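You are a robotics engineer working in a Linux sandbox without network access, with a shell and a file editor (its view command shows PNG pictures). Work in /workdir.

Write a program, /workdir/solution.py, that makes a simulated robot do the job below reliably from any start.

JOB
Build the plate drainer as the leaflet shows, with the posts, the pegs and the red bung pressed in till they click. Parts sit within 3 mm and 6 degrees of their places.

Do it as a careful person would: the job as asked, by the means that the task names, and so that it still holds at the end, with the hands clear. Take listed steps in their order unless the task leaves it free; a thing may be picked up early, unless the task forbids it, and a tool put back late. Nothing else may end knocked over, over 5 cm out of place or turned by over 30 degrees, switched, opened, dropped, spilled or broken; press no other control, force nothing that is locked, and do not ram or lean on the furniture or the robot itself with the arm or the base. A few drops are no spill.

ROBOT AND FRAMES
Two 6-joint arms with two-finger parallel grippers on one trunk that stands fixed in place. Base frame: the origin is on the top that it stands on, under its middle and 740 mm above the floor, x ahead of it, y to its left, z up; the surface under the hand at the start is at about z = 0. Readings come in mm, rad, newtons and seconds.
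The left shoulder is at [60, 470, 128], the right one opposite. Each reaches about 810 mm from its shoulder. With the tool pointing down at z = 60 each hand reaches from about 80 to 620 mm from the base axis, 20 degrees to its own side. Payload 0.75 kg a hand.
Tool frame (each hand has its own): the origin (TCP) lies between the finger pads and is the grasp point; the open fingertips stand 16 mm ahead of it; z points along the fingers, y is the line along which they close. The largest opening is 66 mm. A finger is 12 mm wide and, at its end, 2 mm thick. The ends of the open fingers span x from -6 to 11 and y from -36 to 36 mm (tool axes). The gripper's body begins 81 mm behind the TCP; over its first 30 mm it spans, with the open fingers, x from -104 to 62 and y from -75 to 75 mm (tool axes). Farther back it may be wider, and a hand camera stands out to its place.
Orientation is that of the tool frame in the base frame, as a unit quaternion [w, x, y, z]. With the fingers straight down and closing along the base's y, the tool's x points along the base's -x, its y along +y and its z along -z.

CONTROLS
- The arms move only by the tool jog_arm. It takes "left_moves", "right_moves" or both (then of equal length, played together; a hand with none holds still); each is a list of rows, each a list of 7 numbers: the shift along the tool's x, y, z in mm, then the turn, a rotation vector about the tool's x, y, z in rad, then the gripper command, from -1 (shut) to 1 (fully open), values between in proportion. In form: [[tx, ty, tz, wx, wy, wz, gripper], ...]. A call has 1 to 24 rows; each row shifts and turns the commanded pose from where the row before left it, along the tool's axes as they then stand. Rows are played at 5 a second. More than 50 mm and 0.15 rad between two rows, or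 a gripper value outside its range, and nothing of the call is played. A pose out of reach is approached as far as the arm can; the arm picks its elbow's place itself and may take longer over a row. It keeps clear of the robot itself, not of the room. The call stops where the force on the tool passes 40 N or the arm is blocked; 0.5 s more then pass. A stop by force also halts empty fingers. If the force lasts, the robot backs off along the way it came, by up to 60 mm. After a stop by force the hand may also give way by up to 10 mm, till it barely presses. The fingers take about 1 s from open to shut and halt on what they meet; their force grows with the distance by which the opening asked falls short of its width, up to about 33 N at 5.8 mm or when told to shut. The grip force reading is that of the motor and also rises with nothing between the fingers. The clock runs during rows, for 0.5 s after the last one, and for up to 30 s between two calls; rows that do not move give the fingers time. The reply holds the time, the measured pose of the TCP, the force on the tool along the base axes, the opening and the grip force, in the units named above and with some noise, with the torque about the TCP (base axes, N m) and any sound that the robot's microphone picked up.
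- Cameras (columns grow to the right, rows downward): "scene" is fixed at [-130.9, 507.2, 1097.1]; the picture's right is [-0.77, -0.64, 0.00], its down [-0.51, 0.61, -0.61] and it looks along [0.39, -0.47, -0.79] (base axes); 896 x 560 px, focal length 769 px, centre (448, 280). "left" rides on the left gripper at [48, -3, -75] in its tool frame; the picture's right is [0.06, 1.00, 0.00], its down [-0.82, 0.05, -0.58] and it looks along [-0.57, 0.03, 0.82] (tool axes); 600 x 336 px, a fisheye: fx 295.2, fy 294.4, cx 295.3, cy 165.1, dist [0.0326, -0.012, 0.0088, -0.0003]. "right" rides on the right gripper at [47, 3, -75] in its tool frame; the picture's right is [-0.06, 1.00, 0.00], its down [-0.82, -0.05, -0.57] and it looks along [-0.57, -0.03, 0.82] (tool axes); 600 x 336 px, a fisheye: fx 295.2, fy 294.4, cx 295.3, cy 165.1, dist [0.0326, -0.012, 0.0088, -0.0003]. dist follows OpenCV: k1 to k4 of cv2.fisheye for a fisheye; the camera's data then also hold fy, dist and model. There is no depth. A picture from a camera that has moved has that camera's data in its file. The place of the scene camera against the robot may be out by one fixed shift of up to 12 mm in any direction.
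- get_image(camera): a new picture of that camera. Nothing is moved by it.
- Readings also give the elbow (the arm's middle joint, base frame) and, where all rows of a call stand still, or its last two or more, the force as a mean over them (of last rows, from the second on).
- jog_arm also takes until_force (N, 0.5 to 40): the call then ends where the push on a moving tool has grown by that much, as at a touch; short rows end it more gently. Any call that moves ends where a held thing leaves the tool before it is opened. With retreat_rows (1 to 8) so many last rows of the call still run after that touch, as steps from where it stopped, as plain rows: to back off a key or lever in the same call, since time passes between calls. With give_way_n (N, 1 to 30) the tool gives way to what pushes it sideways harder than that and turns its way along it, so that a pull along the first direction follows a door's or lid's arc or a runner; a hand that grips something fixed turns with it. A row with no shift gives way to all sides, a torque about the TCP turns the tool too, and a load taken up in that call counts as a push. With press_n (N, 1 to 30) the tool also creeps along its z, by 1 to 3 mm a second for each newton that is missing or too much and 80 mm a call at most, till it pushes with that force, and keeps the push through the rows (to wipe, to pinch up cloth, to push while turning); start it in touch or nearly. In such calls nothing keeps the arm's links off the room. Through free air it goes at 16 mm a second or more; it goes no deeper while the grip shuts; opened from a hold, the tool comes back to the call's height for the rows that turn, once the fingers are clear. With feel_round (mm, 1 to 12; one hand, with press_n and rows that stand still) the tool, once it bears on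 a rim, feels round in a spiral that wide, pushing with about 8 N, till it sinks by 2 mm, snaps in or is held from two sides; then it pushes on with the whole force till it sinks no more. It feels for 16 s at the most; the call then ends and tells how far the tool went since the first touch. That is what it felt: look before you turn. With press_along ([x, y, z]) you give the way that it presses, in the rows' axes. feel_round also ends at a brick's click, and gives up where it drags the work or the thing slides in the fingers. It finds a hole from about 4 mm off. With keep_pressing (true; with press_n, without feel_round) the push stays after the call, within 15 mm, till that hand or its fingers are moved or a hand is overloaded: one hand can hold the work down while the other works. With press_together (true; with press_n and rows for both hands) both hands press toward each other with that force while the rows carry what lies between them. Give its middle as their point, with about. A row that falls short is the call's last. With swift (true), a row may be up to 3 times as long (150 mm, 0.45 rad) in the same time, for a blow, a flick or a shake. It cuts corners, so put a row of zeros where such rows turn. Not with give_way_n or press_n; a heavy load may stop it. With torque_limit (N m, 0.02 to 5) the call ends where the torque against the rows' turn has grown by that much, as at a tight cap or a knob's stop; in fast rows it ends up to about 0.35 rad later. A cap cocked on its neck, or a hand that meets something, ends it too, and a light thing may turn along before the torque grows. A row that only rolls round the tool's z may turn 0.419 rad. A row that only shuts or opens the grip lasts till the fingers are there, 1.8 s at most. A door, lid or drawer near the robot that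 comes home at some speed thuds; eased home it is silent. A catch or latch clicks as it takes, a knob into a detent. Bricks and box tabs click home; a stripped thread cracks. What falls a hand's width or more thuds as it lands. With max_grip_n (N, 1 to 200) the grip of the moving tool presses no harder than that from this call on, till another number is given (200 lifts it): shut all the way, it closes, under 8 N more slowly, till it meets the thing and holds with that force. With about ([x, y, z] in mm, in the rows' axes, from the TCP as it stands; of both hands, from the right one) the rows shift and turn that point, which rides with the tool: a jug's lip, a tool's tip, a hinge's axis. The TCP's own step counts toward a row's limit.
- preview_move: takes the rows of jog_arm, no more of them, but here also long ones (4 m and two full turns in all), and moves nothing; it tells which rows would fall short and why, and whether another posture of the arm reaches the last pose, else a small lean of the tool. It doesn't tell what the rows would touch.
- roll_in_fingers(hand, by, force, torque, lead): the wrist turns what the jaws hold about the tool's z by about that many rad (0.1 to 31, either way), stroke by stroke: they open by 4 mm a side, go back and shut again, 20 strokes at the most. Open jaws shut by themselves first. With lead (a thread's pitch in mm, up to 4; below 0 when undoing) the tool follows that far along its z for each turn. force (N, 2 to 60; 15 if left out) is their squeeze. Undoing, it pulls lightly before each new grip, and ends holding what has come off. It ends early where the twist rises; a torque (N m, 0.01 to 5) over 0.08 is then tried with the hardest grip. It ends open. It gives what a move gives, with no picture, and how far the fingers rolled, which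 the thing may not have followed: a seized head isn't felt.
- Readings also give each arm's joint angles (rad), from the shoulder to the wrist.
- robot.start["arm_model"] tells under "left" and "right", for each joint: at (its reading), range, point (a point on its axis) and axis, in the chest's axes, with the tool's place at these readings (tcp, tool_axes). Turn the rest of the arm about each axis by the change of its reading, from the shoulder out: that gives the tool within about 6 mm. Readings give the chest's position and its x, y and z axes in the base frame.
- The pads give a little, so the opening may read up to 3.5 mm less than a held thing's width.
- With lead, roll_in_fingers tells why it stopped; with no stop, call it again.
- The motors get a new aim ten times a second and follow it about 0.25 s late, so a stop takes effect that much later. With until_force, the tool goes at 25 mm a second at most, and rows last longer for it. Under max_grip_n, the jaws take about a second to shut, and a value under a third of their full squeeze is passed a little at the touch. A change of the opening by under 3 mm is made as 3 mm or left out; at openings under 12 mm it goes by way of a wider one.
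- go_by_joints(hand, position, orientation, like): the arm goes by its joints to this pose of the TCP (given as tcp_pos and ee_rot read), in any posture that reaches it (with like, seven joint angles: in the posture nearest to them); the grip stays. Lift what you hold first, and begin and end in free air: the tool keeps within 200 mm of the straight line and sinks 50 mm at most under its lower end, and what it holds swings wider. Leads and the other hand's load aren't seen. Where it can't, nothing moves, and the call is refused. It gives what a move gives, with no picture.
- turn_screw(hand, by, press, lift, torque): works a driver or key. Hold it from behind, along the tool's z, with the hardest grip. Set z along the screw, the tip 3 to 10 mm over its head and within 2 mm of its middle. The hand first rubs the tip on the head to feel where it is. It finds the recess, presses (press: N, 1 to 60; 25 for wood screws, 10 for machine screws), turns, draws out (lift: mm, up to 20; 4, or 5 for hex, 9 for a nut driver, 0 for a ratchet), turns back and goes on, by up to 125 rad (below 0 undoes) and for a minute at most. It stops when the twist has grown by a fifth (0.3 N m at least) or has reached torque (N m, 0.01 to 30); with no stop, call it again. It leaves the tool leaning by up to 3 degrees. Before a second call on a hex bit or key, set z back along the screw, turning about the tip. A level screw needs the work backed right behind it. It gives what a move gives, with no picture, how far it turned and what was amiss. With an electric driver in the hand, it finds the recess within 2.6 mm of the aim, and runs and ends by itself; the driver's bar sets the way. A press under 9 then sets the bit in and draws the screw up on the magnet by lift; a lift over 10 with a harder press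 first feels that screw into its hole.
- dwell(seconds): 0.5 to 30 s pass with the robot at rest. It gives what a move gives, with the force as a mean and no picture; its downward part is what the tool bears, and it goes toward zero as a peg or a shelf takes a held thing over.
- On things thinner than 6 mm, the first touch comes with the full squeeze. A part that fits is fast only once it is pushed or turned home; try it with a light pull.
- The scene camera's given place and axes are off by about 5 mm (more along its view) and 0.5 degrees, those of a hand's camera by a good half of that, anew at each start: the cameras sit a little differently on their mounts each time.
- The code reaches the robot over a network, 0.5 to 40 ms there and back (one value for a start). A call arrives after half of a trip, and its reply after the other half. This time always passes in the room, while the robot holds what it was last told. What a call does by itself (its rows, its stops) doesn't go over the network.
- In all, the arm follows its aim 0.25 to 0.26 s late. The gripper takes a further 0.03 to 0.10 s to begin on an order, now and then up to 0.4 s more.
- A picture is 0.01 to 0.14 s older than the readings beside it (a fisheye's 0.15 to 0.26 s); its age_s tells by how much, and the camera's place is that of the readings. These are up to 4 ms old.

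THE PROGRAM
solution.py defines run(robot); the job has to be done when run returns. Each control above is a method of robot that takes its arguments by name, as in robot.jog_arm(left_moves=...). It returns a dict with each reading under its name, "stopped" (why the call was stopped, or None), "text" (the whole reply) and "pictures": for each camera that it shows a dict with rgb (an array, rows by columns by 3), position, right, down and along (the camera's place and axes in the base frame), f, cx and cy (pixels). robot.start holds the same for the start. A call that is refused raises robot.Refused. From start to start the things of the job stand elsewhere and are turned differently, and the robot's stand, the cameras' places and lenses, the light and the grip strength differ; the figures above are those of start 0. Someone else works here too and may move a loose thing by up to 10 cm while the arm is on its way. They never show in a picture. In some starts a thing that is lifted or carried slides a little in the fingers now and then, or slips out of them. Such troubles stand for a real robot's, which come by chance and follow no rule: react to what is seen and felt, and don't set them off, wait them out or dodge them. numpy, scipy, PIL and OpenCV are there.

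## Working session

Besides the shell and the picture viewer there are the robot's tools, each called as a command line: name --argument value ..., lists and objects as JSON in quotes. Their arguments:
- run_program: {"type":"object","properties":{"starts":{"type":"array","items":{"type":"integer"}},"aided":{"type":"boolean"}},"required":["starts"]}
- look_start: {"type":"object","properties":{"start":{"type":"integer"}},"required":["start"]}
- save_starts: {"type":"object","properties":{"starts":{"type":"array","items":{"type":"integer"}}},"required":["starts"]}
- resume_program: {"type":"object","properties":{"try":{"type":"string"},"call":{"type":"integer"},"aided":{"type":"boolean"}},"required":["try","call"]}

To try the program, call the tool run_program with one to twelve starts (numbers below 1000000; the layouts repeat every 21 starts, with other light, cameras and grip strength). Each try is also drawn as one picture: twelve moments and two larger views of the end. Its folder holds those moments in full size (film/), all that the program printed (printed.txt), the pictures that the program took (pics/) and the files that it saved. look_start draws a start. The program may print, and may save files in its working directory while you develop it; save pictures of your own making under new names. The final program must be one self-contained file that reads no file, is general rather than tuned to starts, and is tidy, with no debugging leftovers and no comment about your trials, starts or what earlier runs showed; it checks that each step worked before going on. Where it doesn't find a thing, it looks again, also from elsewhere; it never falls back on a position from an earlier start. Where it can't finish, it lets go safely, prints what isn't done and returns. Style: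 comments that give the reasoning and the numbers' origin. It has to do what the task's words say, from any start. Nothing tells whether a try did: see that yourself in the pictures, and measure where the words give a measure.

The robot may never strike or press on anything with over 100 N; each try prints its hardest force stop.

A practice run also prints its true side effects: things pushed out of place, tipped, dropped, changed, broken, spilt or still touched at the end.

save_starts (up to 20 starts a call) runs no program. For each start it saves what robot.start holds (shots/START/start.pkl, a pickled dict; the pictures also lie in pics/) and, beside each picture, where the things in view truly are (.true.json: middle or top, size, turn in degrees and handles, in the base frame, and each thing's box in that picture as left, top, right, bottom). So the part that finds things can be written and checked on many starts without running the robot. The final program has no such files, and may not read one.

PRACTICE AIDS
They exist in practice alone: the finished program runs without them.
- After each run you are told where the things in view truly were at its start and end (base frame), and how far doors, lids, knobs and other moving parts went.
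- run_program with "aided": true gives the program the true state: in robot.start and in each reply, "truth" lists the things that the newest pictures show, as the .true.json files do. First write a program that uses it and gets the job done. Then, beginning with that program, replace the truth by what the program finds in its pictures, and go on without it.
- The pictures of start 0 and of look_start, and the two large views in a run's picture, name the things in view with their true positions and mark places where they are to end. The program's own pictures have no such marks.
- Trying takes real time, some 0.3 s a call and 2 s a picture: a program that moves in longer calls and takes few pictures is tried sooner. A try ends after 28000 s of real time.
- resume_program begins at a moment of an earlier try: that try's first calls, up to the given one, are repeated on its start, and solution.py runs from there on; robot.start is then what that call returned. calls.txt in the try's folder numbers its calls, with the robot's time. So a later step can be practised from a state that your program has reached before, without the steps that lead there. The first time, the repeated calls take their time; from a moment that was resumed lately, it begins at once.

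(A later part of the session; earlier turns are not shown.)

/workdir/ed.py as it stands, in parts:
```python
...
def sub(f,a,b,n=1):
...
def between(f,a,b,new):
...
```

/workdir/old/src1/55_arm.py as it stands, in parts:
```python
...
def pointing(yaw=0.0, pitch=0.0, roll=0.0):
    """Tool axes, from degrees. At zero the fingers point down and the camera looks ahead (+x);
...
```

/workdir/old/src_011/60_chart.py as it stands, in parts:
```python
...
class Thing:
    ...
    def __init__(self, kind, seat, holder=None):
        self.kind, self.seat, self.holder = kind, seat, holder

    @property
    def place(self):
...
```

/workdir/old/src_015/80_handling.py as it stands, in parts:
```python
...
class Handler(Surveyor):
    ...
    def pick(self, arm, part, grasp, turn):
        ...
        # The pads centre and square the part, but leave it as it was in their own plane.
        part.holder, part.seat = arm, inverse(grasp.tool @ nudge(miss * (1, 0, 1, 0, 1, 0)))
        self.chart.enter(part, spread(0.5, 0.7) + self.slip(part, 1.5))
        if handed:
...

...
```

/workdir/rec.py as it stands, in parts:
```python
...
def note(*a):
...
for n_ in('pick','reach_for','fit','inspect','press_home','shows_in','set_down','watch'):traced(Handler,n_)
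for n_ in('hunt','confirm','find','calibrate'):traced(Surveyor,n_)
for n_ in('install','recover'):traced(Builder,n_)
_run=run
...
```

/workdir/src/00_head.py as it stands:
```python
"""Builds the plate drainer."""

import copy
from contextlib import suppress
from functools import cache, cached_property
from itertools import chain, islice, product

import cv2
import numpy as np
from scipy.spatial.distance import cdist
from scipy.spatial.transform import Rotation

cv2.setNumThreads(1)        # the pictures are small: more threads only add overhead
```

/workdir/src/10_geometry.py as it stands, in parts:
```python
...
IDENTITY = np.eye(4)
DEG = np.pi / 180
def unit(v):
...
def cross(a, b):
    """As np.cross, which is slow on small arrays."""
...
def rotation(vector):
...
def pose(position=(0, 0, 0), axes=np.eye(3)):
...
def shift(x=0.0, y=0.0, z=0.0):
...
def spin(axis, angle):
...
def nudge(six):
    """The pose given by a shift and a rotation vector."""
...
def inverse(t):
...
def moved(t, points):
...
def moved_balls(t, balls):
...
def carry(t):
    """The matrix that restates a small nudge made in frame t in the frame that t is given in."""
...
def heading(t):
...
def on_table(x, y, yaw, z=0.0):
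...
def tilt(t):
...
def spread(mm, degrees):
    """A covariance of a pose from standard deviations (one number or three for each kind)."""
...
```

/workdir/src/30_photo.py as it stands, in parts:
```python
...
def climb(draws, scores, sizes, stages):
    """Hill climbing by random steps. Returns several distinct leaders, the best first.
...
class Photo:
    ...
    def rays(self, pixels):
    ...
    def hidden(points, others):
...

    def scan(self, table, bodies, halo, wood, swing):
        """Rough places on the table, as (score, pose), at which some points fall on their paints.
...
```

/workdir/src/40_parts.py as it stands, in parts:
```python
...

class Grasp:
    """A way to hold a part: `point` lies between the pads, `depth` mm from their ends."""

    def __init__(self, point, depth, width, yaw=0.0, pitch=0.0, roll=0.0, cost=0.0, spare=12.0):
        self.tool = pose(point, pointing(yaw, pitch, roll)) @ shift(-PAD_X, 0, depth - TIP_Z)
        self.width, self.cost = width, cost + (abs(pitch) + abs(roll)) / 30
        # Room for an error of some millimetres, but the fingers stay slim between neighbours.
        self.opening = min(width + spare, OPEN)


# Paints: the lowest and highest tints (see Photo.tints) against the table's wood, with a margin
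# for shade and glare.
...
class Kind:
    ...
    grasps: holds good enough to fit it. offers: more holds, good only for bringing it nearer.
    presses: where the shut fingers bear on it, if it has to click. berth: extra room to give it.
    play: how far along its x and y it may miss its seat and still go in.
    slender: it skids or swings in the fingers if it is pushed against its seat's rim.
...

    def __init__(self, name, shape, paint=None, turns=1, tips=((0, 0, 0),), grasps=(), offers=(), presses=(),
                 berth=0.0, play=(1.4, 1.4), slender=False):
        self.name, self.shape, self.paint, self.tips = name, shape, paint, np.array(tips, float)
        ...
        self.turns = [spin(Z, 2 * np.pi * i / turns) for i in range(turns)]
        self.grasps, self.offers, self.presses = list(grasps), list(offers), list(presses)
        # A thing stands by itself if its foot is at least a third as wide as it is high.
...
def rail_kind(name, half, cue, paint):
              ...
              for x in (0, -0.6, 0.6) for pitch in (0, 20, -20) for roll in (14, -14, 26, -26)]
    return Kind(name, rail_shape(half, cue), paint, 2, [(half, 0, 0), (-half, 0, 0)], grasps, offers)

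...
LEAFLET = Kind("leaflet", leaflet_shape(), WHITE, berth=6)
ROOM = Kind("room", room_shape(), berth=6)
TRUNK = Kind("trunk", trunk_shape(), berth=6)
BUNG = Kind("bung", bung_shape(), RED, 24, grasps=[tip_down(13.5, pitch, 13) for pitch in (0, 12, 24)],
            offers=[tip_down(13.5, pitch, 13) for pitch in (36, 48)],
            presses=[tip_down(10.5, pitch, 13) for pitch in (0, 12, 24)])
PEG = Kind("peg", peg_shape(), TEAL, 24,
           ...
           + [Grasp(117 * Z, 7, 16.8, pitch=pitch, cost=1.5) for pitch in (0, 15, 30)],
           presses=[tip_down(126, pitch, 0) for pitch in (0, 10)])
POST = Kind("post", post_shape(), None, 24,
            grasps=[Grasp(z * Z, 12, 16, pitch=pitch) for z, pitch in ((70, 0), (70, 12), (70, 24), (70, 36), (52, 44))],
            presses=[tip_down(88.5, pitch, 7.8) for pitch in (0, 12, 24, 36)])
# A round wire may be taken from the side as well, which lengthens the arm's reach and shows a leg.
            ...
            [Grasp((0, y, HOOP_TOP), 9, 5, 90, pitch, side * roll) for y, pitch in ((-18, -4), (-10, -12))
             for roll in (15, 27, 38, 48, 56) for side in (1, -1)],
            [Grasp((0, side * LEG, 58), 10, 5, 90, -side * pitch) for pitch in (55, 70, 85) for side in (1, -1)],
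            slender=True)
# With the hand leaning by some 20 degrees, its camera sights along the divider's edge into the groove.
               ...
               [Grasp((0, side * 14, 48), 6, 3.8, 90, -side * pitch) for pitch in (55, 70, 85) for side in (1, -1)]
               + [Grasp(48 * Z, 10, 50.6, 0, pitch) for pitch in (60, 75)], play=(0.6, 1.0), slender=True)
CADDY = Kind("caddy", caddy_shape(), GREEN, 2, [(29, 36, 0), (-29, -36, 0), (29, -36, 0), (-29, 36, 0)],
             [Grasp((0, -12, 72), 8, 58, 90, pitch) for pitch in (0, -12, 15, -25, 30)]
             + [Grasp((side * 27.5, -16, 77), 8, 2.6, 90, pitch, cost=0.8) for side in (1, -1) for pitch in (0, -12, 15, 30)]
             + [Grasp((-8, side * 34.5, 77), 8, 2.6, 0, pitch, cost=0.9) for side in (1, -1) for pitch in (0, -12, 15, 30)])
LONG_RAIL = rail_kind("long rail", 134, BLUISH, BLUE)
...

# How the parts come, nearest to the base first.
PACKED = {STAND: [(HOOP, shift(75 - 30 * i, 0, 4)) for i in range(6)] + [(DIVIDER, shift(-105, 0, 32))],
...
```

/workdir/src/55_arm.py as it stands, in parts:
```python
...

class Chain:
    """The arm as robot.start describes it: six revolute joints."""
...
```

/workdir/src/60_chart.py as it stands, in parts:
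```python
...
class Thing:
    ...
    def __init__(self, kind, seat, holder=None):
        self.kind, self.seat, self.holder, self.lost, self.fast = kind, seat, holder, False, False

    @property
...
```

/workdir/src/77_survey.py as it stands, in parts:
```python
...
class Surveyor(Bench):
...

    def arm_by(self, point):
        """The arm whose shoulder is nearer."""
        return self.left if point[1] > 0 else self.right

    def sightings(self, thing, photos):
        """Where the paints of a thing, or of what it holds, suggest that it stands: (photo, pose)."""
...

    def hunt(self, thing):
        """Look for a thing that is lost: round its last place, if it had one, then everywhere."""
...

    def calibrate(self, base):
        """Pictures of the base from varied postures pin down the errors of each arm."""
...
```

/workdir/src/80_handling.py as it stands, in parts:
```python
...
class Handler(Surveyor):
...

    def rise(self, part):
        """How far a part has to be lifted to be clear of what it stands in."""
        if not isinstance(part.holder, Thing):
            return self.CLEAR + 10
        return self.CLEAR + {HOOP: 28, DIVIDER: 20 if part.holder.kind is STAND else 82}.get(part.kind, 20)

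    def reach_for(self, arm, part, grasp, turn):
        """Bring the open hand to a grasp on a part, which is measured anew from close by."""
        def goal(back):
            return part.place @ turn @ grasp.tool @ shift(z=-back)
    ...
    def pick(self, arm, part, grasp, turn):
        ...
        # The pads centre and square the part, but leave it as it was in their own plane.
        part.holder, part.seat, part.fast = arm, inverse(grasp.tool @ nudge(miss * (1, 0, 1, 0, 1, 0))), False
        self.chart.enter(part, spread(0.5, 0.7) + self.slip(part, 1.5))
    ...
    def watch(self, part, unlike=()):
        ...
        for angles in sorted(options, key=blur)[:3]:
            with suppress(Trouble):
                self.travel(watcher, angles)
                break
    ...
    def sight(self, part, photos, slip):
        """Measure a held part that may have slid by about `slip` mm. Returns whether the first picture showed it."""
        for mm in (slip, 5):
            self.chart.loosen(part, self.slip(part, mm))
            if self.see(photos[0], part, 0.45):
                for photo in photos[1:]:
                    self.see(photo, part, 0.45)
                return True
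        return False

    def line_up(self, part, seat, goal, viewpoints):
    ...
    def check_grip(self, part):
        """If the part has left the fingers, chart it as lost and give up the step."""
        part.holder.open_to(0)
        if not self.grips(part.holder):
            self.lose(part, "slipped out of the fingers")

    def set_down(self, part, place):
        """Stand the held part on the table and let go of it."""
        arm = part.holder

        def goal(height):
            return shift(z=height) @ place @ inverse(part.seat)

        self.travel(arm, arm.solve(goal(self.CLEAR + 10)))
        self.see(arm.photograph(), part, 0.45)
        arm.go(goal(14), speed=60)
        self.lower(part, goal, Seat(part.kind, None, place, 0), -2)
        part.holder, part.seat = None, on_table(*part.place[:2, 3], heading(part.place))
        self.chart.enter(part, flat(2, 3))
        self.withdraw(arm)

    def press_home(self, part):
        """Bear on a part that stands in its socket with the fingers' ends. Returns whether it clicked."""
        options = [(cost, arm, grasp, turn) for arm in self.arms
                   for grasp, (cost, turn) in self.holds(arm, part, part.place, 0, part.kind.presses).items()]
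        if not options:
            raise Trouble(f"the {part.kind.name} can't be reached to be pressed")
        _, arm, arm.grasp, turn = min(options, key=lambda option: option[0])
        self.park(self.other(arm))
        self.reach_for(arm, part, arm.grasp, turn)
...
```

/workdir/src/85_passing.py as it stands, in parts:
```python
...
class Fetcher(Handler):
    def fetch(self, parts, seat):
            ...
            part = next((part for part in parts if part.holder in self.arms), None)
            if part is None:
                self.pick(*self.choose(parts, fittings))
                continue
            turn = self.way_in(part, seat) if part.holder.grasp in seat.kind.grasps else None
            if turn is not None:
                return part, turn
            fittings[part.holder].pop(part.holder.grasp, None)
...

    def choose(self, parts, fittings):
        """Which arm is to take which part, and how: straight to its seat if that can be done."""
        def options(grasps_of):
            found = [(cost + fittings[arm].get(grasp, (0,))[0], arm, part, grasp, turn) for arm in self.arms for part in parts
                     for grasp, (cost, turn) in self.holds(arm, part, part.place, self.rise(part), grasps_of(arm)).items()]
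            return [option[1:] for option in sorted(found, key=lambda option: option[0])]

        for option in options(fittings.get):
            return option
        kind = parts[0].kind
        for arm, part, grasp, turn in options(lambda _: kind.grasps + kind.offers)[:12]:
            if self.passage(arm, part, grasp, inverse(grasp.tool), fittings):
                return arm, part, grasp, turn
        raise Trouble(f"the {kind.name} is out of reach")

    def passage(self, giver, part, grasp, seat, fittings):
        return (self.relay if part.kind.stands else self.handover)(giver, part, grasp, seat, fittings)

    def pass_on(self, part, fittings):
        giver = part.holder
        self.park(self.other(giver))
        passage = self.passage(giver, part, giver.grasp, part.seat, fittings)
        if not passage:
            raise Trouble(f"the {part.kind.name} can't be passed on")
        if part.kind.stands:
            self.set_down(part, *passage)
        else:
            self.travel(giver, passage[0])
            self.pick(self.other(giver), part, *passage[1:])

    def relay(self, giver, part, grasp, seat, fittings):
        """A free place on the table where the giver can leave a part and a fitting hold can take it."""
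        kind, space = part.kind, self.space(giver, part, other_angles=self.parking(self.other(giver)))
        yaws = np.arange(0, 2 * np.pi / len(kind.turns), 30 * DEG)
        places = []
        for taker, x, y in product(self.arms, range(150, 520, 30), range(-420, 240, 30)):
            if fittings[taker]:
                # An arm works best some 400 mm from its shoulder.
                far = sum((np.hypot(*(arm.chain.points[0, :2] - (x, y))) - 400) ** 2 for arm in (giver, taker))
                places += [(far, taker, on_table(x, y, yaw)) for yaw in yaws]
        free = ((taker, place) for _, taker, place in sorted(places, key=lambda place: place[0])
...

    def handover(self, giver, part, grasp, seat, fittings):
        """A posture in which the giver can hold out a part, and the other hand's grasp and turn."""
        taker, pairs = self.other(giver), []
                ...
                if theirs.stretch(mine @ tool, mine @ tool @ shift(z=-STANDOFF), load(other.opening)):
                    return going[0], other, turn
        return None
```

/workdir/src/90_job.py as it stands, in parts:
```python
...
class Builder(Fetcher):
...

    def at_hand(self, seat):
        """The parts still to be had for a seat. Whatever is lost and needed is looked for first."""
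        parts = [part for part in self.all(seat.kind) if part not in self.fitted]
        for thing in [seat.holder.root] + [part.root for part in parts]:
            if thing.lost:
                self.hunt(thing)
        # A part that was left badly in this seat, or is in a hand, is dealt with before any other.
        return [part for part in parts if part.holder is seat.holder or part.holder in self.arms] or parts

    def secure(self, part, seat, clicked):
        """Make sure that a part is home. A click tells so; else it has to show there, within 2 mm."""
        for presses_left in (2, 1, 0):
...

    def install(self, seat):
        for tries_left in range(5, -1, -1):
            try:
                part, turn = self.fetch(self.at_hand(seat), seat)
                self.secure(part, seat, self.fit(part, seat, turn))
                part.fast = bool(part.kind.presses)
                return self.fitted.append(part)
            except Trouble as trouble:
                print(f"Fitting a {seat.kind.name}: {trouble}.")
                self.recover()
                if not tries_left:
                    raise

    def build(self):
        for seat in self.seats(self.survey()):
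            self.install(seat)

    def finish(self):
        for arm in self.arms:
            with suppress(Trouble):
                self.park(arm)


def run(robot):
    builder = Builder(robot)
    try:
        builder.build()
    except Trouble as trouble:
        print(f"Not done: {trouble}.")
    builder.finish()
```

```bash
cd /workdir; cat > e.py <<'EOF'
from ed import *
sub('00_head.py','from scipy.spatial.distance','from scipy.ndimage import gaussian_filter\nfrom scipy.spatial.distance')
sub('30_photo.py','''    def scan(self, table''','''    def stain(self, paint, wood, alike):
        """At half size: 1 where a paint shows, 0 where not, 0.4 where things coloured `alike` leave it open."""
        tints = self.against(wood).astype(np.float32)
        mask = cv2.inRange(tints, *paint) > 0
        if paint == WHITE:      # white wire differs from pale plastic only by being thin and brighter
            mask &= cv2.morphologyEx(tints[..., 2], cv2.MORPH_TOPHAT, np.ones((13, 13))) > 0.12
        mask = cv2.dilate(np.float32(mask), np.ones((4, 4)))[1::2, 1::2]
        explained = np.zeros_like(mask)
        explained[mask > 0] = self.hidden(3000 * self.rays(2 * np.argwhere(mask)[:, ::-1] + 0.5), alike)
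        return np.where(self.clear[::2, ::2], mask * (1 - 0.6 * cv2.dilate(explained, np.ones((5, 5)))), 0.4)

    def scan(self, table''')
# kinds
between('40_parts.py','class Grasp:','# Paints:','''class Grasp:
    """A way to hold a part: `point` lies between the pads, `depth` mm from their ends."""

    def __init__(self, point, depth, width, yaw=0.0, pitch=0.0, roll=0.0, cost=0.0, spare=12.0, frame=IDENTITY):
        self.tool = frame @ pose(point, pointing(yaw, pitch, roll)) @ shift(-PAD_X, 0, depth - TIP_Z)
        self.width, self.cost = width, cost + (abs(pitch) + abs(roll)) / 30
        # Room for an error of some millimetres, but the fingers stay slim between neighbours.
        self.opening = min(width + spare, OPEN)


''')
sub('40_parts.py','''    presses: where the shut fingers bear on it, if it has to click. berth: extra room to give it.
''','''    pinches: (point, direction, width) where fingers can shut on it however it has fallen.
    presses: where the shut fingers bear on it, if it has to click. berth: extra room to give it.
''')
sub('40_parts.py','''offers=(), presses=(),
                 berth=0.0,''','''offers=(), pinches=(),
                 presses=(), berth=0.0,''')
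sub('40_parts.py','self.grasps, self.offers, self.presses = list(grasps), list(offers), list(presses)','self.grasps, self.offers, self.pinches, self.presses = list(grasps), list(offers), list(pinches), list(presses)')
sub('40_parts.py','''    return Kind(name, rail_shape(half, cue), paint, 2, [(half, 0, 0), (-half, 0, 0)], grasps, offers)''',
'''    pinches = [((x * half, 0, 4.85), way, width) for x in (0, 0.35, 0.7) for way, width in ((Y, 12.3), (Z, 9.7))]
    return Kind(name, rail_shape(half, cue), paint, 2, [(half, 0, 0), (-half, 0, 0)], grasps, offers, pinches)''')
sub('40_parts.py','''ROOM = Kind("room", room_shape(), berth=6)
TRUNK = Kind("trunk", trunk_shape(), berth=6)''','''ROOM = Kind("room", room_shape(), WHITE, berth=6)
TRUNK = Kind("trunk", trunk_shape(), BLACK, berth=6)''')
sub('40_parts.py','''            presses=[tip_down(10.5''','''            pinches=[(19 * Z, Y, 13), (8.4 * Z, Y, 22)],
            presses=[tip_down(10.5''')
sub('40_parts.py','''           presses=[tip_down(126''','''           pinches=[(z * Z, Y, 12) for z in (30, 60, 95)],
           presses=[tip_down(126''')
sub('40_parts.py','''            presses=[tip_down(88.5''','''            pinches=[(z * Z, Y, 16) for z in (28, 52, 78)],
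            presses=[tip_down(88.5''')
sub('40_parts.py','''for side in (1, -1)],
            slender=True)''','''for side in (1, -1)],
            [(point, rotation(wire * angle * DEG) @ X, 5) for angle in range(0, 180, 30)
             for point, wire in (((0, 15, HOOP_TOP), Y), ((0, LEG, 60), Z), ((0, LEG, 22), Z))], slender=True)''')
sub('40_parts.py','''for pitch in (60, 75)], play=(0.6, 1.0), slender=True)''','''for pitch in (60, 75)],
               [(z * Z, Y, 50.6) for z in (15, 48)] + [((0, y, z), X, 3.8) for y, z in ((0, 8), (18, 15), (18, 65), (0, 90))],
               play=(0.6, 1.0), slender=True)''')
sub('40_parts.py','''cost=0.9) for side in (1, -1) for pitch in (0, -12, 15, 30)])''','''cost=0.9) for side in (1, -1) for pitch in (0, -12, 15, 30)],
             pinches=[((0, y, z), X, 58) for y in (0, 22) for z in (14, 42, 70)]
             + [((x, 34.5, 79), Y, 2.6) for x in (-10, 10)] + [((27.5, y, 79), X, 2.6) for y in (-16, 16)])''')
between('77_survey.py','    def arm_by(','    def sightings(','''    def arm_by(self, point):
        """The arm to look at a point with: an empty one, and of those the nearer."""
        return min(self.arms, key=lambda arm: (len(self.contents(arm)), abs(arm.chain.points[0, 1] - point[1])))

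''')
between('77_survey.py','    def hunt(','    def calibrate(','''    def heaps(self, part, photos, spot):
        """Rough poses for a part that may lie any way up near a spot: where most pictures show its paint."""
        paint, shape, size, cell = part.kind.paint or GREY, part.kind.shape, (120, 120, 54), 3.0
        unlike = [thing for thing in self.known if thing.kind is not LEAFLET and thing.kind.paint != paint
                  and not (paint in (WHITE, GREY) and thing.kind in (HOOP, POST, ROOM))]
        corner, volume = np.r_[spot[:2] - cell * size[0] / 2, -2 * cell], 0
        voxels = corner + cell * (np.indices(size).reshape(3, -1).T + 0.5)
        for photo in photos:
            stain, back = photo.stain(paint, photo.arm.wood, self.in_front(photo, unlike)), inverse(photo.camera)[None]
            volume += stain[photo.cells(back[:, :3, :3], back[:, :3, 3], voxels, 2, (0, 0), photo.size // 2)][0] / len(photos)
        # One picture alone stains a whole cone of space; the cube favours what several agree on.
        volume = np.pad((volume ** 3).reshape(size)[1:-1, 1:-1, 1:-1], 1)
        maps, random = {blur: gaussian_filter(volume, blur) for blur in (0.7, 1.5, 3)}, np.random.default_rng(0)
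        points = random.choice(shape.balls[:, :3], 48) - shape.middle
        turns, weights = Rotation.from_quat(random.normal(size=(30000, 4))), maps[0.7].ravel() ** 4 + 1e-30
        middles = random.choice(voxels, len(turns), p=weights / weights.sum()) - turns.apply(random.choice(points, len(turns)))

        def scores(draws, blur):
            at = points @ Rotation.from_rotvec(draws[:, 3:]).as_matrix().transpose(0, 2, 1) + 100 * draws[:, None, :3]
            return maps[blur][tuple(np.clip((at - corner) // cell, 0, np.array(size) - 1).astype(int).T)].mean(0)

        best = climb(np.c_[middles / 100, turns.as_rotvec()], scores, np.repeat([100, shape.radius], 3),
                     [(3, 0, 30, 40)] + [(3, 9, 30, 30)] * 3 + [(1.5, 5, 20, 20)] * 3 + [(0.7, 2, 15, 8)] * 3)
        return [pose(100 * draw[:3], rotation(draw[3:])) @ spin(X, flip) @ shift(*-shape.middle)
                for draw, score in zip(best, scores(best, 0.7)) if score > 0.2 for flip in (0, np.pi)]

    def rummage(self, thing, photos, guesses, doubt):
        """Chart a thing at whichever of some rough poses the edges in several pictures agree on."""
        def put(place):
            thing.seat = place
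            self.chart.enter(thing, doubt)

        trials = []
        for place in guesses:
            put(place)
            merits = np.array([self.measure(photo, thing).merit for photo in photos])
            trials.append((np.maximum(merits, 0).sum(), place, np.argsort(-merits)))
        for _, place, order in sorted(trials, key=lambda trial: -trial[0])[:3]:
            put(place)
            if sum(bool(self.see(photos[i], thing)) for i in order) >= 2:
                return True
        return False

    def hunt(self, thing):
        """Look for a thing that is lost: round its last place, if it had one, then everywhere."""
        last, shape = thing.place, thing.kind.shape
        spots, middle = [np.array([x, y, 0.0]) for x in (140, 340, 540) for y in range(300, -600, -200)], moved(last, shape.middle)
        if middle[0] > -500:
            spots = [middle * (1, 1, 0)] + sorted(spots, key=lambda spot: np.linalg.norm(spot - middle))
        for spot in spots:
            thing.lost, photos = True, []
            for distance in (330, 300, 360, 280):
                photo = self.close_up(self.arm_by(spot), spot + 30 * Z, distance, photos, (-15, 0, 15))
                photos += [photo] * (photo is not None)
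            if thing.kind.grasps:
                lever = carry(shift(*shape.middle))
                rough = self.heaps(thing, photos, spot), lever @ spread(4, 6 / shape.radius / DEG) @ lever.T
            else:
                rough = [last @ spin(Z, turn * DEG) for turn in (0, 25, -25) if spot is spots[0]], flat(45, 10)
            if photos and (self.rummage(thing, photos, *rough) or self.find(thing, photos)) and self.confirm(thing, photos):
                thing.lost = False
                return self.square(thing)
        thing.seat, thing.lost = last, True
        raise Missing(f"the {thing.kind.name} can't be found")

    def square(self, thing):
        """Of the poses in which a thing looks the same, chart the handiest: a rail face up, a rod's y level."""
        turn, up = IDENTITY, thing.place[2, :3]
        if thing.kind in (LONG_RAIL, SHORT_RAIL) and up[2] < 0:
            turn = shift(z=2 * thing.kind.shape.middle[2]) @ spin(X, np.pi)
        elif len(thing.kind.turns) > 2:
            turn = spin(Z, np.arctan2(up[1], up[0]))
        thing.seat = thing.seat @ turn
        self.chart.enter(thing, spread(2, 2))

    def confirm(self, thing, unlike=()):
        """Check from close by that a thing is where the chart has it, and what it seemed."""
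        photos, middle = list(unlike), moved(thing.place, self.whole(thing)[0].middle)
        for distance in (240, 300, 200):
            photo = self.close_up(self.arm_by(middle), middle, distance, photos)
            if photo and self.see(photo, thing, 0.52):
                return True
            photos += [photo] * (photo is not None)
        return False

''')
sub('77_survey.py','''                with suppress(Trouble):
                    self.hunt(thing)''','''                with suppress(Missing):
                    self.hunt(thing)''')
sub('55_arm.py','''class Chain:''','''class Missing(Trouble):
    """A thing was looked for everywhere in vain."""


class Chain:''')
between('80_handling.py','    def rise(','    def reach_for(','''    def rise(self, part):
        """How far a part has to be lifted to be clear of what it stands in or lies among."""
        if isinstance(part.holder, Thing):
            return self.CLEAR + {HOOP: 28, DIVIDER: 20 if part.holder.kind is STAND else 82}.get(part.kind, 20)
        balls = moved_balls(part.place, part.kind.shape.balls)
        space = Space(self.right, [thing for thing in self.known if thing is not part and not thing.kind.berth], None)
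        return self.CLEAR + max([10] + [up for up in range(10, 130, 5) if space.gap(balls + (0, 0, up, 0), 4) < 4])

''')
between('80_handling.py','    def set_down(','    def press_home(','''    def set_down(self, part, place):
        """Put the held part on the table and let go of it."""
        arm = part.holder

        def goal(height):
            return shift(z=height) @ place @ inverse(part.seat)

        self.travel(arm, arm.solve(goal(self.CLEAR + 10)))
        self.sight(part, [arm.photograph()], 1)
        arm.go(goal(14), speed=60)
        for height in (9, 6, 3.5, 1.5, 0, -1.5, -3):
            arm.creep(goal(height), self.PADS)
            if height < 6 and arm.push > 5.5:
                break
        part.holder, part.seat = None, part.place
        if part.kind.stands and tilt(part.place) < 10 * DEG:
            part.seat = on_table(*part.place[:2, 3], heading(part.place))
        else:
            part.lost = True        # there is no telling how it will come to rest
        self.chart.enter(part, flat(2, 3))
        self.withdraw(arm)

''')
sub('80_handling.py','''        """If the part has left the fingers, chart it as lost and give up the step."""
        part.holder.open_to(0)
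        if not self.grips(part.holder):''','''        """If the fingers shut on nothing, chart the part as lost and give up the step."""
        part.holder.open_to(0)
        if part.holder.gap < 0.7:''')
sub('80_handling.py','''        for mm in (slip, 5):
            self.chart.loosen(part, self.slip(part, mm))
            if self.see(photos[0], part, 0.45):
                for photo in photos[1:]:
                    self.see(photo, part, 0.45)
                return True
        return False
''','''        before = self.chart.covariance.copy()
        for mm, least in (slip, 0.45), (5, 0.48), (10, 0.55):
            self.chart.loosen(part, self.slip(part, mm))
            if self.see(photos[0], part, least):
                for photo in photos[1:]:
                    self.see(photo, part, 0.45)
                return True
        self.chart.covariance = before
        return False
''')
between('85_passing.py','    def choose(','    def handover(','''    def choose(self, parts, fittings):
        """Which arm is to take which part, and how: straight to its seat if that can be done."""
        def options(grasps_of):
            found = [(cost + fittings[arm].get(grasp, (0,))[0], arm, part, grasp, turn) for arm in self.arms for part in parts
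                     for grasp, (cost, turn) in self.holds(arm, part, part.place, self.rise(part), grasps_of(arm, part)).items()]
            return [option[1:] for option in sorted(found, key=lambda option: option[0])]

        for option in options(lambda arm, _: fittings[arm]):
            return option
        kind, tried = parts[0].kind, []
        for grasps_of in (lambda *_: kind.grasps + kind.offers), (lambda _, part: self.rescues(part)):
            for arm, part, grasp, turn in options(grasps_of)[:16]:
                tried.append((arm, part, grasp, turn))
                if self.passage(arm, part, grasp, inverse(grasp.tool), fittings):
                    return tried[-1]
        if not tried:
            raise Trouble(f"the {kind.name} is out of reach")
        return tried[0]

    @staticmethod
    def rescues(part):
        """Holds on a part that lies any way up: from above, and as deep as the table allows."""
        grasps = []
        for (point, way, width), turn in product(part.kind.pinches, part.kind.turns[:1 + (len(part.kind.turns) == 2)]):
            place = part.place @ turn
            point, way = moved(place, point), place[:3, :3] @ way
            for across, pitch in product((way, -way), (0, 20, -20, 40, -40)) if abs(way[2]) < 0.6 else ():
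                ahead = unit(np.cross(across, Z))
                frame = inverse(part.place) @ pose(point, np.c_[ahead, across, np.cross(ahead, across)])
                dip = 4.75 * abs(np.sin(pitch * DEG)) + (width + 12) / 2 * abs(way[2])
                depth = min(8, (point[2] - dip) / np.cos(pitch * DEG) - 0.5)
                grasp = Grasp((0, 0, 0), depth, width, pitch=pitch, cost=2 * abs(way[2]) - depth / 4, frame=frame)
                coming = np.vstack([moved_balls(grasp.tool @ shift(z=-back), load(grasp.opening)) for back in (0, 15, 30)])
                if depth > 0.8 and part.kind.shape.gap(coming, 2) > 1.5:
                    grasps.append(grasp)
        return grasps

    def passage(self, *hold):
        """A way to get a part from one hold into a fitting one, as a function that does it; or None."""
        return self.relay(*hold) or self.handover(*hold)

    def pass_on(self, part, fittings):
        """Where there is no passage, the part is laid down in the open, to be taken anew."""
        giver = part.holder
        self.park(self.other(giver))
        passage = self.passage(giver, part, giver.grasp, part.seat, fittings)
        passage() if passage else self.lay_down(part)

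    @staticmethod
    def handy_spots(*arms):
        """(cost, x, y) all over the table. An arm works best some 400 mm from its shoulder."""
        return sorted((sum((np.hypot(*(arm.chain.points[0, :2] - (x, y))) - 400) ** 2 for arm in arms), x, y)
                      for x, y in product(range(150, 520, 30), range(-420, 330, 30)))

    def lay_down(self, part):
        """Leave the held part in the open: as upright as the arm can if it stands, else as flat."""
        arm, shape, attitudes = part.holder, part.kind.shape, []
        self.park(self.other(arm))
        space, in_hand = self.space(arm), load(arm.grasp.opening, part)
        for yaw, pitch, roll in product(range(-120, 121, 30), range(-30, 61, 15), (0, -30, 30)):
            tool = pose(axes=pointing(yaw, pitch, roll))
            balls, middle = moved_balls(tool, in_hand), moved(tool @ part.seat, shape.middle)
            tool = shift(-middle[0], -middle[1], 1 - (balls[:, 2] - balls[:, 3]).min()) @ tool
            height = moved(tool @ part.seat, shape.middle)[2]
            attitudes.append((height / 50 + part.kind.stands * tilt(tool @ part.seat) + abs(roll) / 200, tool))
        spots = sorted(self.handy_spots(arm)[:150], key=lambda spot: -space.gap(np.array([[*spot[1:], 20, 0]]), shape.radius + 40))
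        for (_, tool), (_, x, y) in product(sorted(attitudes, key=lambda attitude: attitude[0]), spots[:12]):
            tool = shift(x, y) @ tool
            if (space.gap(moved_balls(tool, in_hand), FAR) >= FAR and space.stretch(tool, shift(z=30) @ tool, in_hand)
                    and space.stretch(tool, tool @ shift(z=-STANDOFF), load(arm.grasp.opening))):
                return self.set_down(part, tool @ part.seat)
        raise Trouble(f"there is no room to lay the {part.kind.name} down")

    def relay(self, giver, part, grasp, seat, fittings):
        """A passage by a free place on the table, where the giver can stand the part and a fitting hold take it."""
        kind, space = part.kind, self.space(giver, part, other_angles=self.parking(self.other(giver)))
        yaws = np.arange(0, 2 * np.pi / len(kind.turns), 30 * DEG)
        places = [(far, taker, on_table(x, y, yaw)) for taker in self.arms if fittings[taker] and kind.stands
                  for far, x, y in self.handy_spots(giver, taker) for yaw in yaws]
        free = ((taker, place) for _, taker, place in sorted(places, key=lambda place: place[0])
                if space.gap(moved_balls(place, kind.shape.balls), 26) > 25)
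        found = []
        for taker, place in islice(free, 60):
            for cost, turn in space.visits(place, kind, grasp, seat, self.CLEAR + 10, 1):
                easiest = sorted(fittings[taker], key=fittings[taker].get)[:6]
                for other, (more, _) in self.holds(taker, part, place, self.CLEAR + 10, easiest).items():
                    found.append((cost + more + fittings[taker][other][0], place @ turn))
            if len(found) > 12:
                break
        return partial(self.set_down, part, min(found, key=lambda option: option[0])[1]) if found else None

    def hand_over(self, part, posture, grasp, turn):
        self.travel(part.holder, posture)
        self.pick(self.other(part.holder), part, grasp, turn)

''')
sub('85_passing.py','''"""A posture in which the giver can hold out a part, and the other hand's grasp and turn."""''','''"""A passage through the air: the giver holds the part out, and the other hand takes it."""''')
sub('85_passing.py','return going[0], other, turn','return partial(self.hand_over, part, going[0], other, turn)')
sub('85_passing.py','self.handover(*hold)','self.meeting(*hold)')
sub('85_passing.py','def handover(','def meeting(')
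sub('85_passing.py','''            if part is None:
                self.pick(*self.choose(parts, fittings))
                continue
''','''            if part is None:
                for lost in (part for part in parts if part.lost):
                    self.hunt(lost)
                self.pick(*self.choose(parts, fittings))
                continue
''')
sub('00_head.py','import cache, cached_property','import cache, cached_property, partial')
between('90_job.py','    def at_hand(','    def secure(','''    def at_hand(self, seat):
        """The parts to choose from for a seat. A holder that is lost and needed is looked for first."""
        parts = [part for part in self.all(seat.kind) if part not in self.fitted]
        # A part that was begun with, and is in a hand or astray, is dealt with before any other.
        parts = [part for part in parts if part.taken] or parts
        for thing in [seat.holder.root] + [part.root for part in parts if part.root is not part]:
            if thing.lost:
                self.hunt(thing)
        return parts

''')
between('90_job.py','    def install(',None,'''    def install(self, seat):
        for tries_left in range(7, -1, -1):
            try:
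                part, turn = self.fetch(self.at_hand(seat), seat)
                self.secure(part, seat, self.fit(part, seat, turn))
                part.fast = bool(part.kind.presses)
                return self.fitted.append(part)
            except Trouble as trouble:
                print(f"Fitting a {seat.kind.name}: {trouble}.")
                self.recover()
                if not tries_left or isinstance(trouble, Missing):
                    raise

    def build(self):
        for seat in self.seats(self.survey()):
            self.install(seat)

    def finish(self):
        """Let go of whatever is still held, and take both hands away."""
        for arm in self.arms:
            with suppress(Trouble):
                for part in self.contents(arm):
                    self.lay_down(part)
            with suppress(Trouble):
                self.park(arm)

    def left_over(self):
        counts = {kind.name: count - sum(part.kind is kind for part in self.fitted) for kind, count in KIT.items()}
        return ", ".join(f"{name} ({count})" for name, count in counts.items() if count)


def run(robot):
    builder = Builder(robot)
    try:
        builder.build()
    except Trouble as trouble:
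        print(f"Not done, since {trouble}. Still to be fitted: {builder.left_over()}.")
    builder.finish()
''')
sub('40_parts.py','''# How the parts come''','''KIT = {BUNG: 1, HOOP: 6, PEG: 2, CADDY: 1, DIVIDER: 1, POST: 4, LONG_RAIL: 2, SHORT_RAIL: 2}
# How the parts come''')
sub('60_chart.py','''        self.kind, self.seat, self.holder, self.lost, self.fast = kind, seat, holder, False, False
''','''        self.kind, self.seat, self.holder = kind, seat, holder
        self.lost = self.fast = self.taken = False
''')
sub('80_handling.py','''        part.holder, part.seat, part.fast = arm, inverse(grasp.tool @ nudge(miss * (1, 0, 1, 0, 1, 0))), False''','''        part.holder, part.seat = arm, inverse(grasp.tool @ nudge(miss * (1, 0, 1, 0, 1, 0)))
        part.fast, part.taken = False, True''')
EOF
python3 e.py; cat > drop.py <<'EOF'
# test harness: parts are let go of on purpose to practise the recovery
DROPS={}
_pick=Handler.pick
def _pick2(B,arm,part,*a):
    _pick(B,arm,part,*a)
    k=part.kind.name
    if DROPS.get(k):
        d=DROPS[k].pop(0)
        if d is None:return
        with suppress(Trouble):arm.go(shift(*d[:3])@arm.place@spin(X,d[3]*DEG),speed=60)
        note('DROP',k,part.place[:3,3]);arm.open_to(arm.grasp.width+20);arm.play([arm.command]*3);arm.open_to(0);raise Trouble('test drop')
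Handler.pick=_pick2
def _build(B):
    base=B.survey();S=list(B.seats(base))
    for i in PLAN:
        try:B.install(S[i])
        except Trouble as e:
            print('SKIP',S[i].kind.name,repr(e));note('SKIP',traceback.format_exc());B.finish()
            for t in B.all(S[i].kind):
                if t.taken and t not in B.fitted:B.fitted.append(t)
Builder.build=_build
_hunt=Surveyor.hunt
def _hunt2(B,t):
    B.looks=0;_hunt(B,t);note('FOUND',t.kind.name,moved(t.place,t.kind.shape.middle),'z axis',t.place[:3,2],'x axis',t.place[:3,0])
Surveyor.hunt=_hunt2
_heaps=Surveyor.heaps
def _heaps2(B,t,photos,spot):
    B.looks+=1
    if B.looks>2:raise Missing('test: gave up')
    r=_heaps(B,t,photos,spot);note('heaps',[p.n for p in photos],len(r));return r
Surveyor.heaps=_heaps2
EOF
sed -i "s/^for n_ in('hunt','confirm','find','calibrate')/for n_ in('hunt','confirm','find','calibrate','rummage')/; s/^for n_ in('install','recover')/for n_ in('install','recover','lay_down')/" rec.py
cat > skip.py <<'EOF'
_heaps=Surveyor.heaps
def _heaps2(B,t,photos,spot):
    B.looks=getattr(B,'looks',0)+1
    if B.looks>8:raise Missing('test: gave up')
    r=_heaps(B,t,photos,spot);note('heaps',[p.n for p in photos],len(r));return r
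Surveyor.heaps=_heaps2
EOF
./build.sh skip.py && python3 fake.py quick 0 17 && python3 st.py /tmp/f_start0 /tmp/f_start17
```

```text
== 0
real 25 rss 109 cpu 26
== 17
real 20 rss 119 cpu 46
0 B h h h h h h g g C D^^. p p p p L L S S^v^. t=0.0 cpu=26
17 B h h h h h h g g C D^^. p p p p L L S S^v^. t=0.0 cpu=46
```

```bash
cd /workdir; ls; wc -l src/*; cat build.sh; cat drop.py; cat skip.py none.py
```

```text
__pycache__
an1.py
an10.py
an11.py
an12.py
an2.py
an3.py
an4.py
an5.py
an6.py
an7.py
an8.py
an9.py
b0.pkl
b1.pkl
b2.pkl
build.sh
drop.py
dv.py
e.py
e1.py
e2.py
e3.py
ed.py
fake.py
fr.pkl
geo.py
jl.py
k0.pkl
kin0.py
lay.py
lg.py
lib0.py
lw.py
m1.py
m2.py
m3.py
m4.py
m5.py
mdl.py
mont.py
none.py
old
ov.py
pics
pm.py
prep.py
prof.py
rec.py
rp.py
rq.py
runs
shots
skip.py
solution.py
src
st.py
start0
t1.py
t10.py
t11.py
t12.py
t13.py
t2.py
t3.py
t4.py
t5.py
t6.py
t7.py
t8.py
t9.py
tr.py
v
views.pkl
x0.py
x1.py
x2.py
x3.py
x3b.py
xt.py
    15 src/00_head.py
   101 src/10_geometry.py
   190 src/20_shape.py
   292 src/30_photo.py
    40 src/35_hand.py
   274 src/40_parts.py
   331 src/55_arm.py
   115 src/60_chart.py
   138 src/70_space.py
   100 src/75_bench.py
   235 src/77_survey.py
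   354 src/80_handling.py
   149 src/85_passing.py
    95 src/90_job.py
  2429 total
#!/bin/bash
# usage: build.sh [experiment file]; without it the final program is built
cd /workdir
if [ -n "$1" ]; then cat src/*.py rec.py "$@" > solution.py; else cat src/*.py > solution.py; fi
python3 -m py_compile solution.py
# test harness: parts are let go of on purpose to practise the recovery
DROPS={}
_pick=Handler.pick
def _pick2(B,arm,part,*a):
    _pick(B,arm,part,*a)
    k=part.kind.name
    if DROPS.get(k):
        d=DROPS[k].pop(0)
        if d is None:return
        with suppress(Trouble):arm.go(shift(*d[:3])@arm.place@spin(X,d[3]*DEG),speed=60)
        note('DROP',k,part.place[:3,3]);arm.open_to(arm.grasp.width+20);arm.play([arm.command]*3);arm.open_to(0);raise Trouble('test drop')
Handler.pick=_pick2
def _build(B):
    base=B.survey();S=list(B.seats(base))
    for i in PLAN:
        try:B.install(S[i])
        except Trouble as e:
            print('SKIP',S[i].kind.name,repr(e));note('SKIP',traceback.format_exc());B.finish()
            for t in B.all(S[i].kind):
                if t.taken and t not in B.fitted:B.fitted.append(t)
Builder.build=_build
_hunt=Surveyor.hunt
def _hunt2(B,t):
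    B.looks=0;_hunt(B,t);note('FOUND',t.kind.name,moved(t.place,t.kind.shape.middle),'z axis',t.place[:3,2],'x axis',t.place[:3,0])
Surveyor.hunt=_hunt2
_heaps=Surveyor.heaps
def _heaps2(B,t,photos,spot):
    B.looks+=1
    if B.looks>2:raise Missing('test: gave up')
    r=_heaps(B,t,photos,spot);note('heaps',[p.n for p in photos],len(r));return r
Surveyor.heaps=_heaps2
_heaps=Surveyor.heaps
def _heaps2(B,t,photos,spot):
    B.looks=getattr(B,'looks',0)+1
    if B.looks>8:raise Missing('test: gave up')
    r=_heaps(B,t,photos,spot);note('heaps',[p.n for p in photos],len(r));return r
Surveyor.heaps=_heaps2
```

```bash
cd /workdir; cat src/90_job.py
```

```text
# ---------------------------------------------------------------------------------------------
# The job.
# ---------------------------------------------------------------------------------------------

class Builder(Fetcher):
    def __init__(self, robot):
        super().__init__(robot)
        self.fitted = []

    def seats(self, base):
        """The leaflet's steps, in order."""
        yield Seat(BUNG, base, shift(*DRAIN, 9), 7)
        for x in HOOP_XS:
            yield Seat(HOOP, base, shift(x, 0, 8), 24)
        for socket in PEG_SOCKETS:
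            yield Seat(PEG, base, shift(*socket, 8), 18)
        yield Seat(CADDY, base, shift(*FENCE, 8), 14)
        yield Seat(DIVIDER, self.all(CADDY)[0], shift(z=4) @ spin(Z, 90 * DEG), 80.7, 77)
        for corner in CORNERS:
            yield Seat(POST, base, shift(*corner, 10), 18)
        for y in (84, -84):
            yield Seat(LONG_RAIL, base, shift(0, y, 98), 22)
        for x in (-134, 134):
            yield Seat(SHORT_RAIL, base, shift(x, 0, 108) @ spin(Z, 90 * DEG), 12)

    def at_hand(self, seat):
        """The parts to choose from for a seat. A holder that is lost and needed is looked for first."""
        parts = [part for part in self.all(seat.kind) if part not in self.fitted]
        # A part that was begun with, and is in a hand or astray, is dealt with before any other.
        parts = [part for part in parts if part.taken] or parts
        for thing in [seat.holder.root] + [part.root for part in parts if part.root is not part]:
            if thing.lost:
                self.hunt(thing)
        return parts

    def secure(self, part, seat, clicked):
        """Make sure that a part is home. A click tells so; else it has to show there, within 2 mm."""
        for presses_left in (2, 1, 0):
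            if clicked:
                return
            aside, above, lean = self.inspect(part, seat)
            if aside > 2.5 or above > seat.depth - 2 or not (part.kind.presses and presses_left):
                break
            clicked = self.press_home(part)
        if max(aside, above) > 2.2 or lean > 5 * DEG:
            raise Trouble(f"the {part.kind.name} does not sit right")

    def recover(self):
        """After any trouble: see what the hands still hold, and draw empty ones back."""
        for arm in self.arms:
            with suppress(Trouble):
                for part in self.contents(arm):
                    self.check_grip(part)
            with suppress(Trouble):
                if not self.contents(arm) and arm.grasp and arm.place[2, 3] < 150:
                    self.withdraw(arm)

    def install(self, seat):
        for tries_left in range(7, -1, -1):
            try:
                part, turn = self.fetch(self.at_hand(seat), seat)
                self.secure(part, seat, self.fit(part, seat, turn))
                part.fast = bool(part.kind.presses)
                return self.fitted.append(part)
            except Trouble as trouble:
                print(f"Fitting a {seat.kind.name}: {trouble}.")
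                self.recover()
                if not tries_left or isinstance(trouble, Missing):
                    raise

    def build(self):
        for seat in self.seats(self.survey()):
            self.install(seat)

    def finish(self):
        """Let go of whatever is still held, and take both hands away."""
        for arm in self.arms:
            with suppress(Trouble):
                for part in self.contents(arm):
                    self.lay_down(part)
            with suppress(Trouble):
                self.park(arm)

    def left_over(self):
        counts = {kind.name: count - sum(part.kind is kind for part in self.fitted) for kind, count in KIT.items()}
        return ", ".join(f"{name} ({count})" for name, count in counts.items() if count)


def run(robot):
    builder = Builder(robot)
    try:
        builder.build()
    except Trouble as trouble:
        print(f"Not done, since {trouble}. Still to be fitted: {builder.left_over()}.")
    builder.finish()
```

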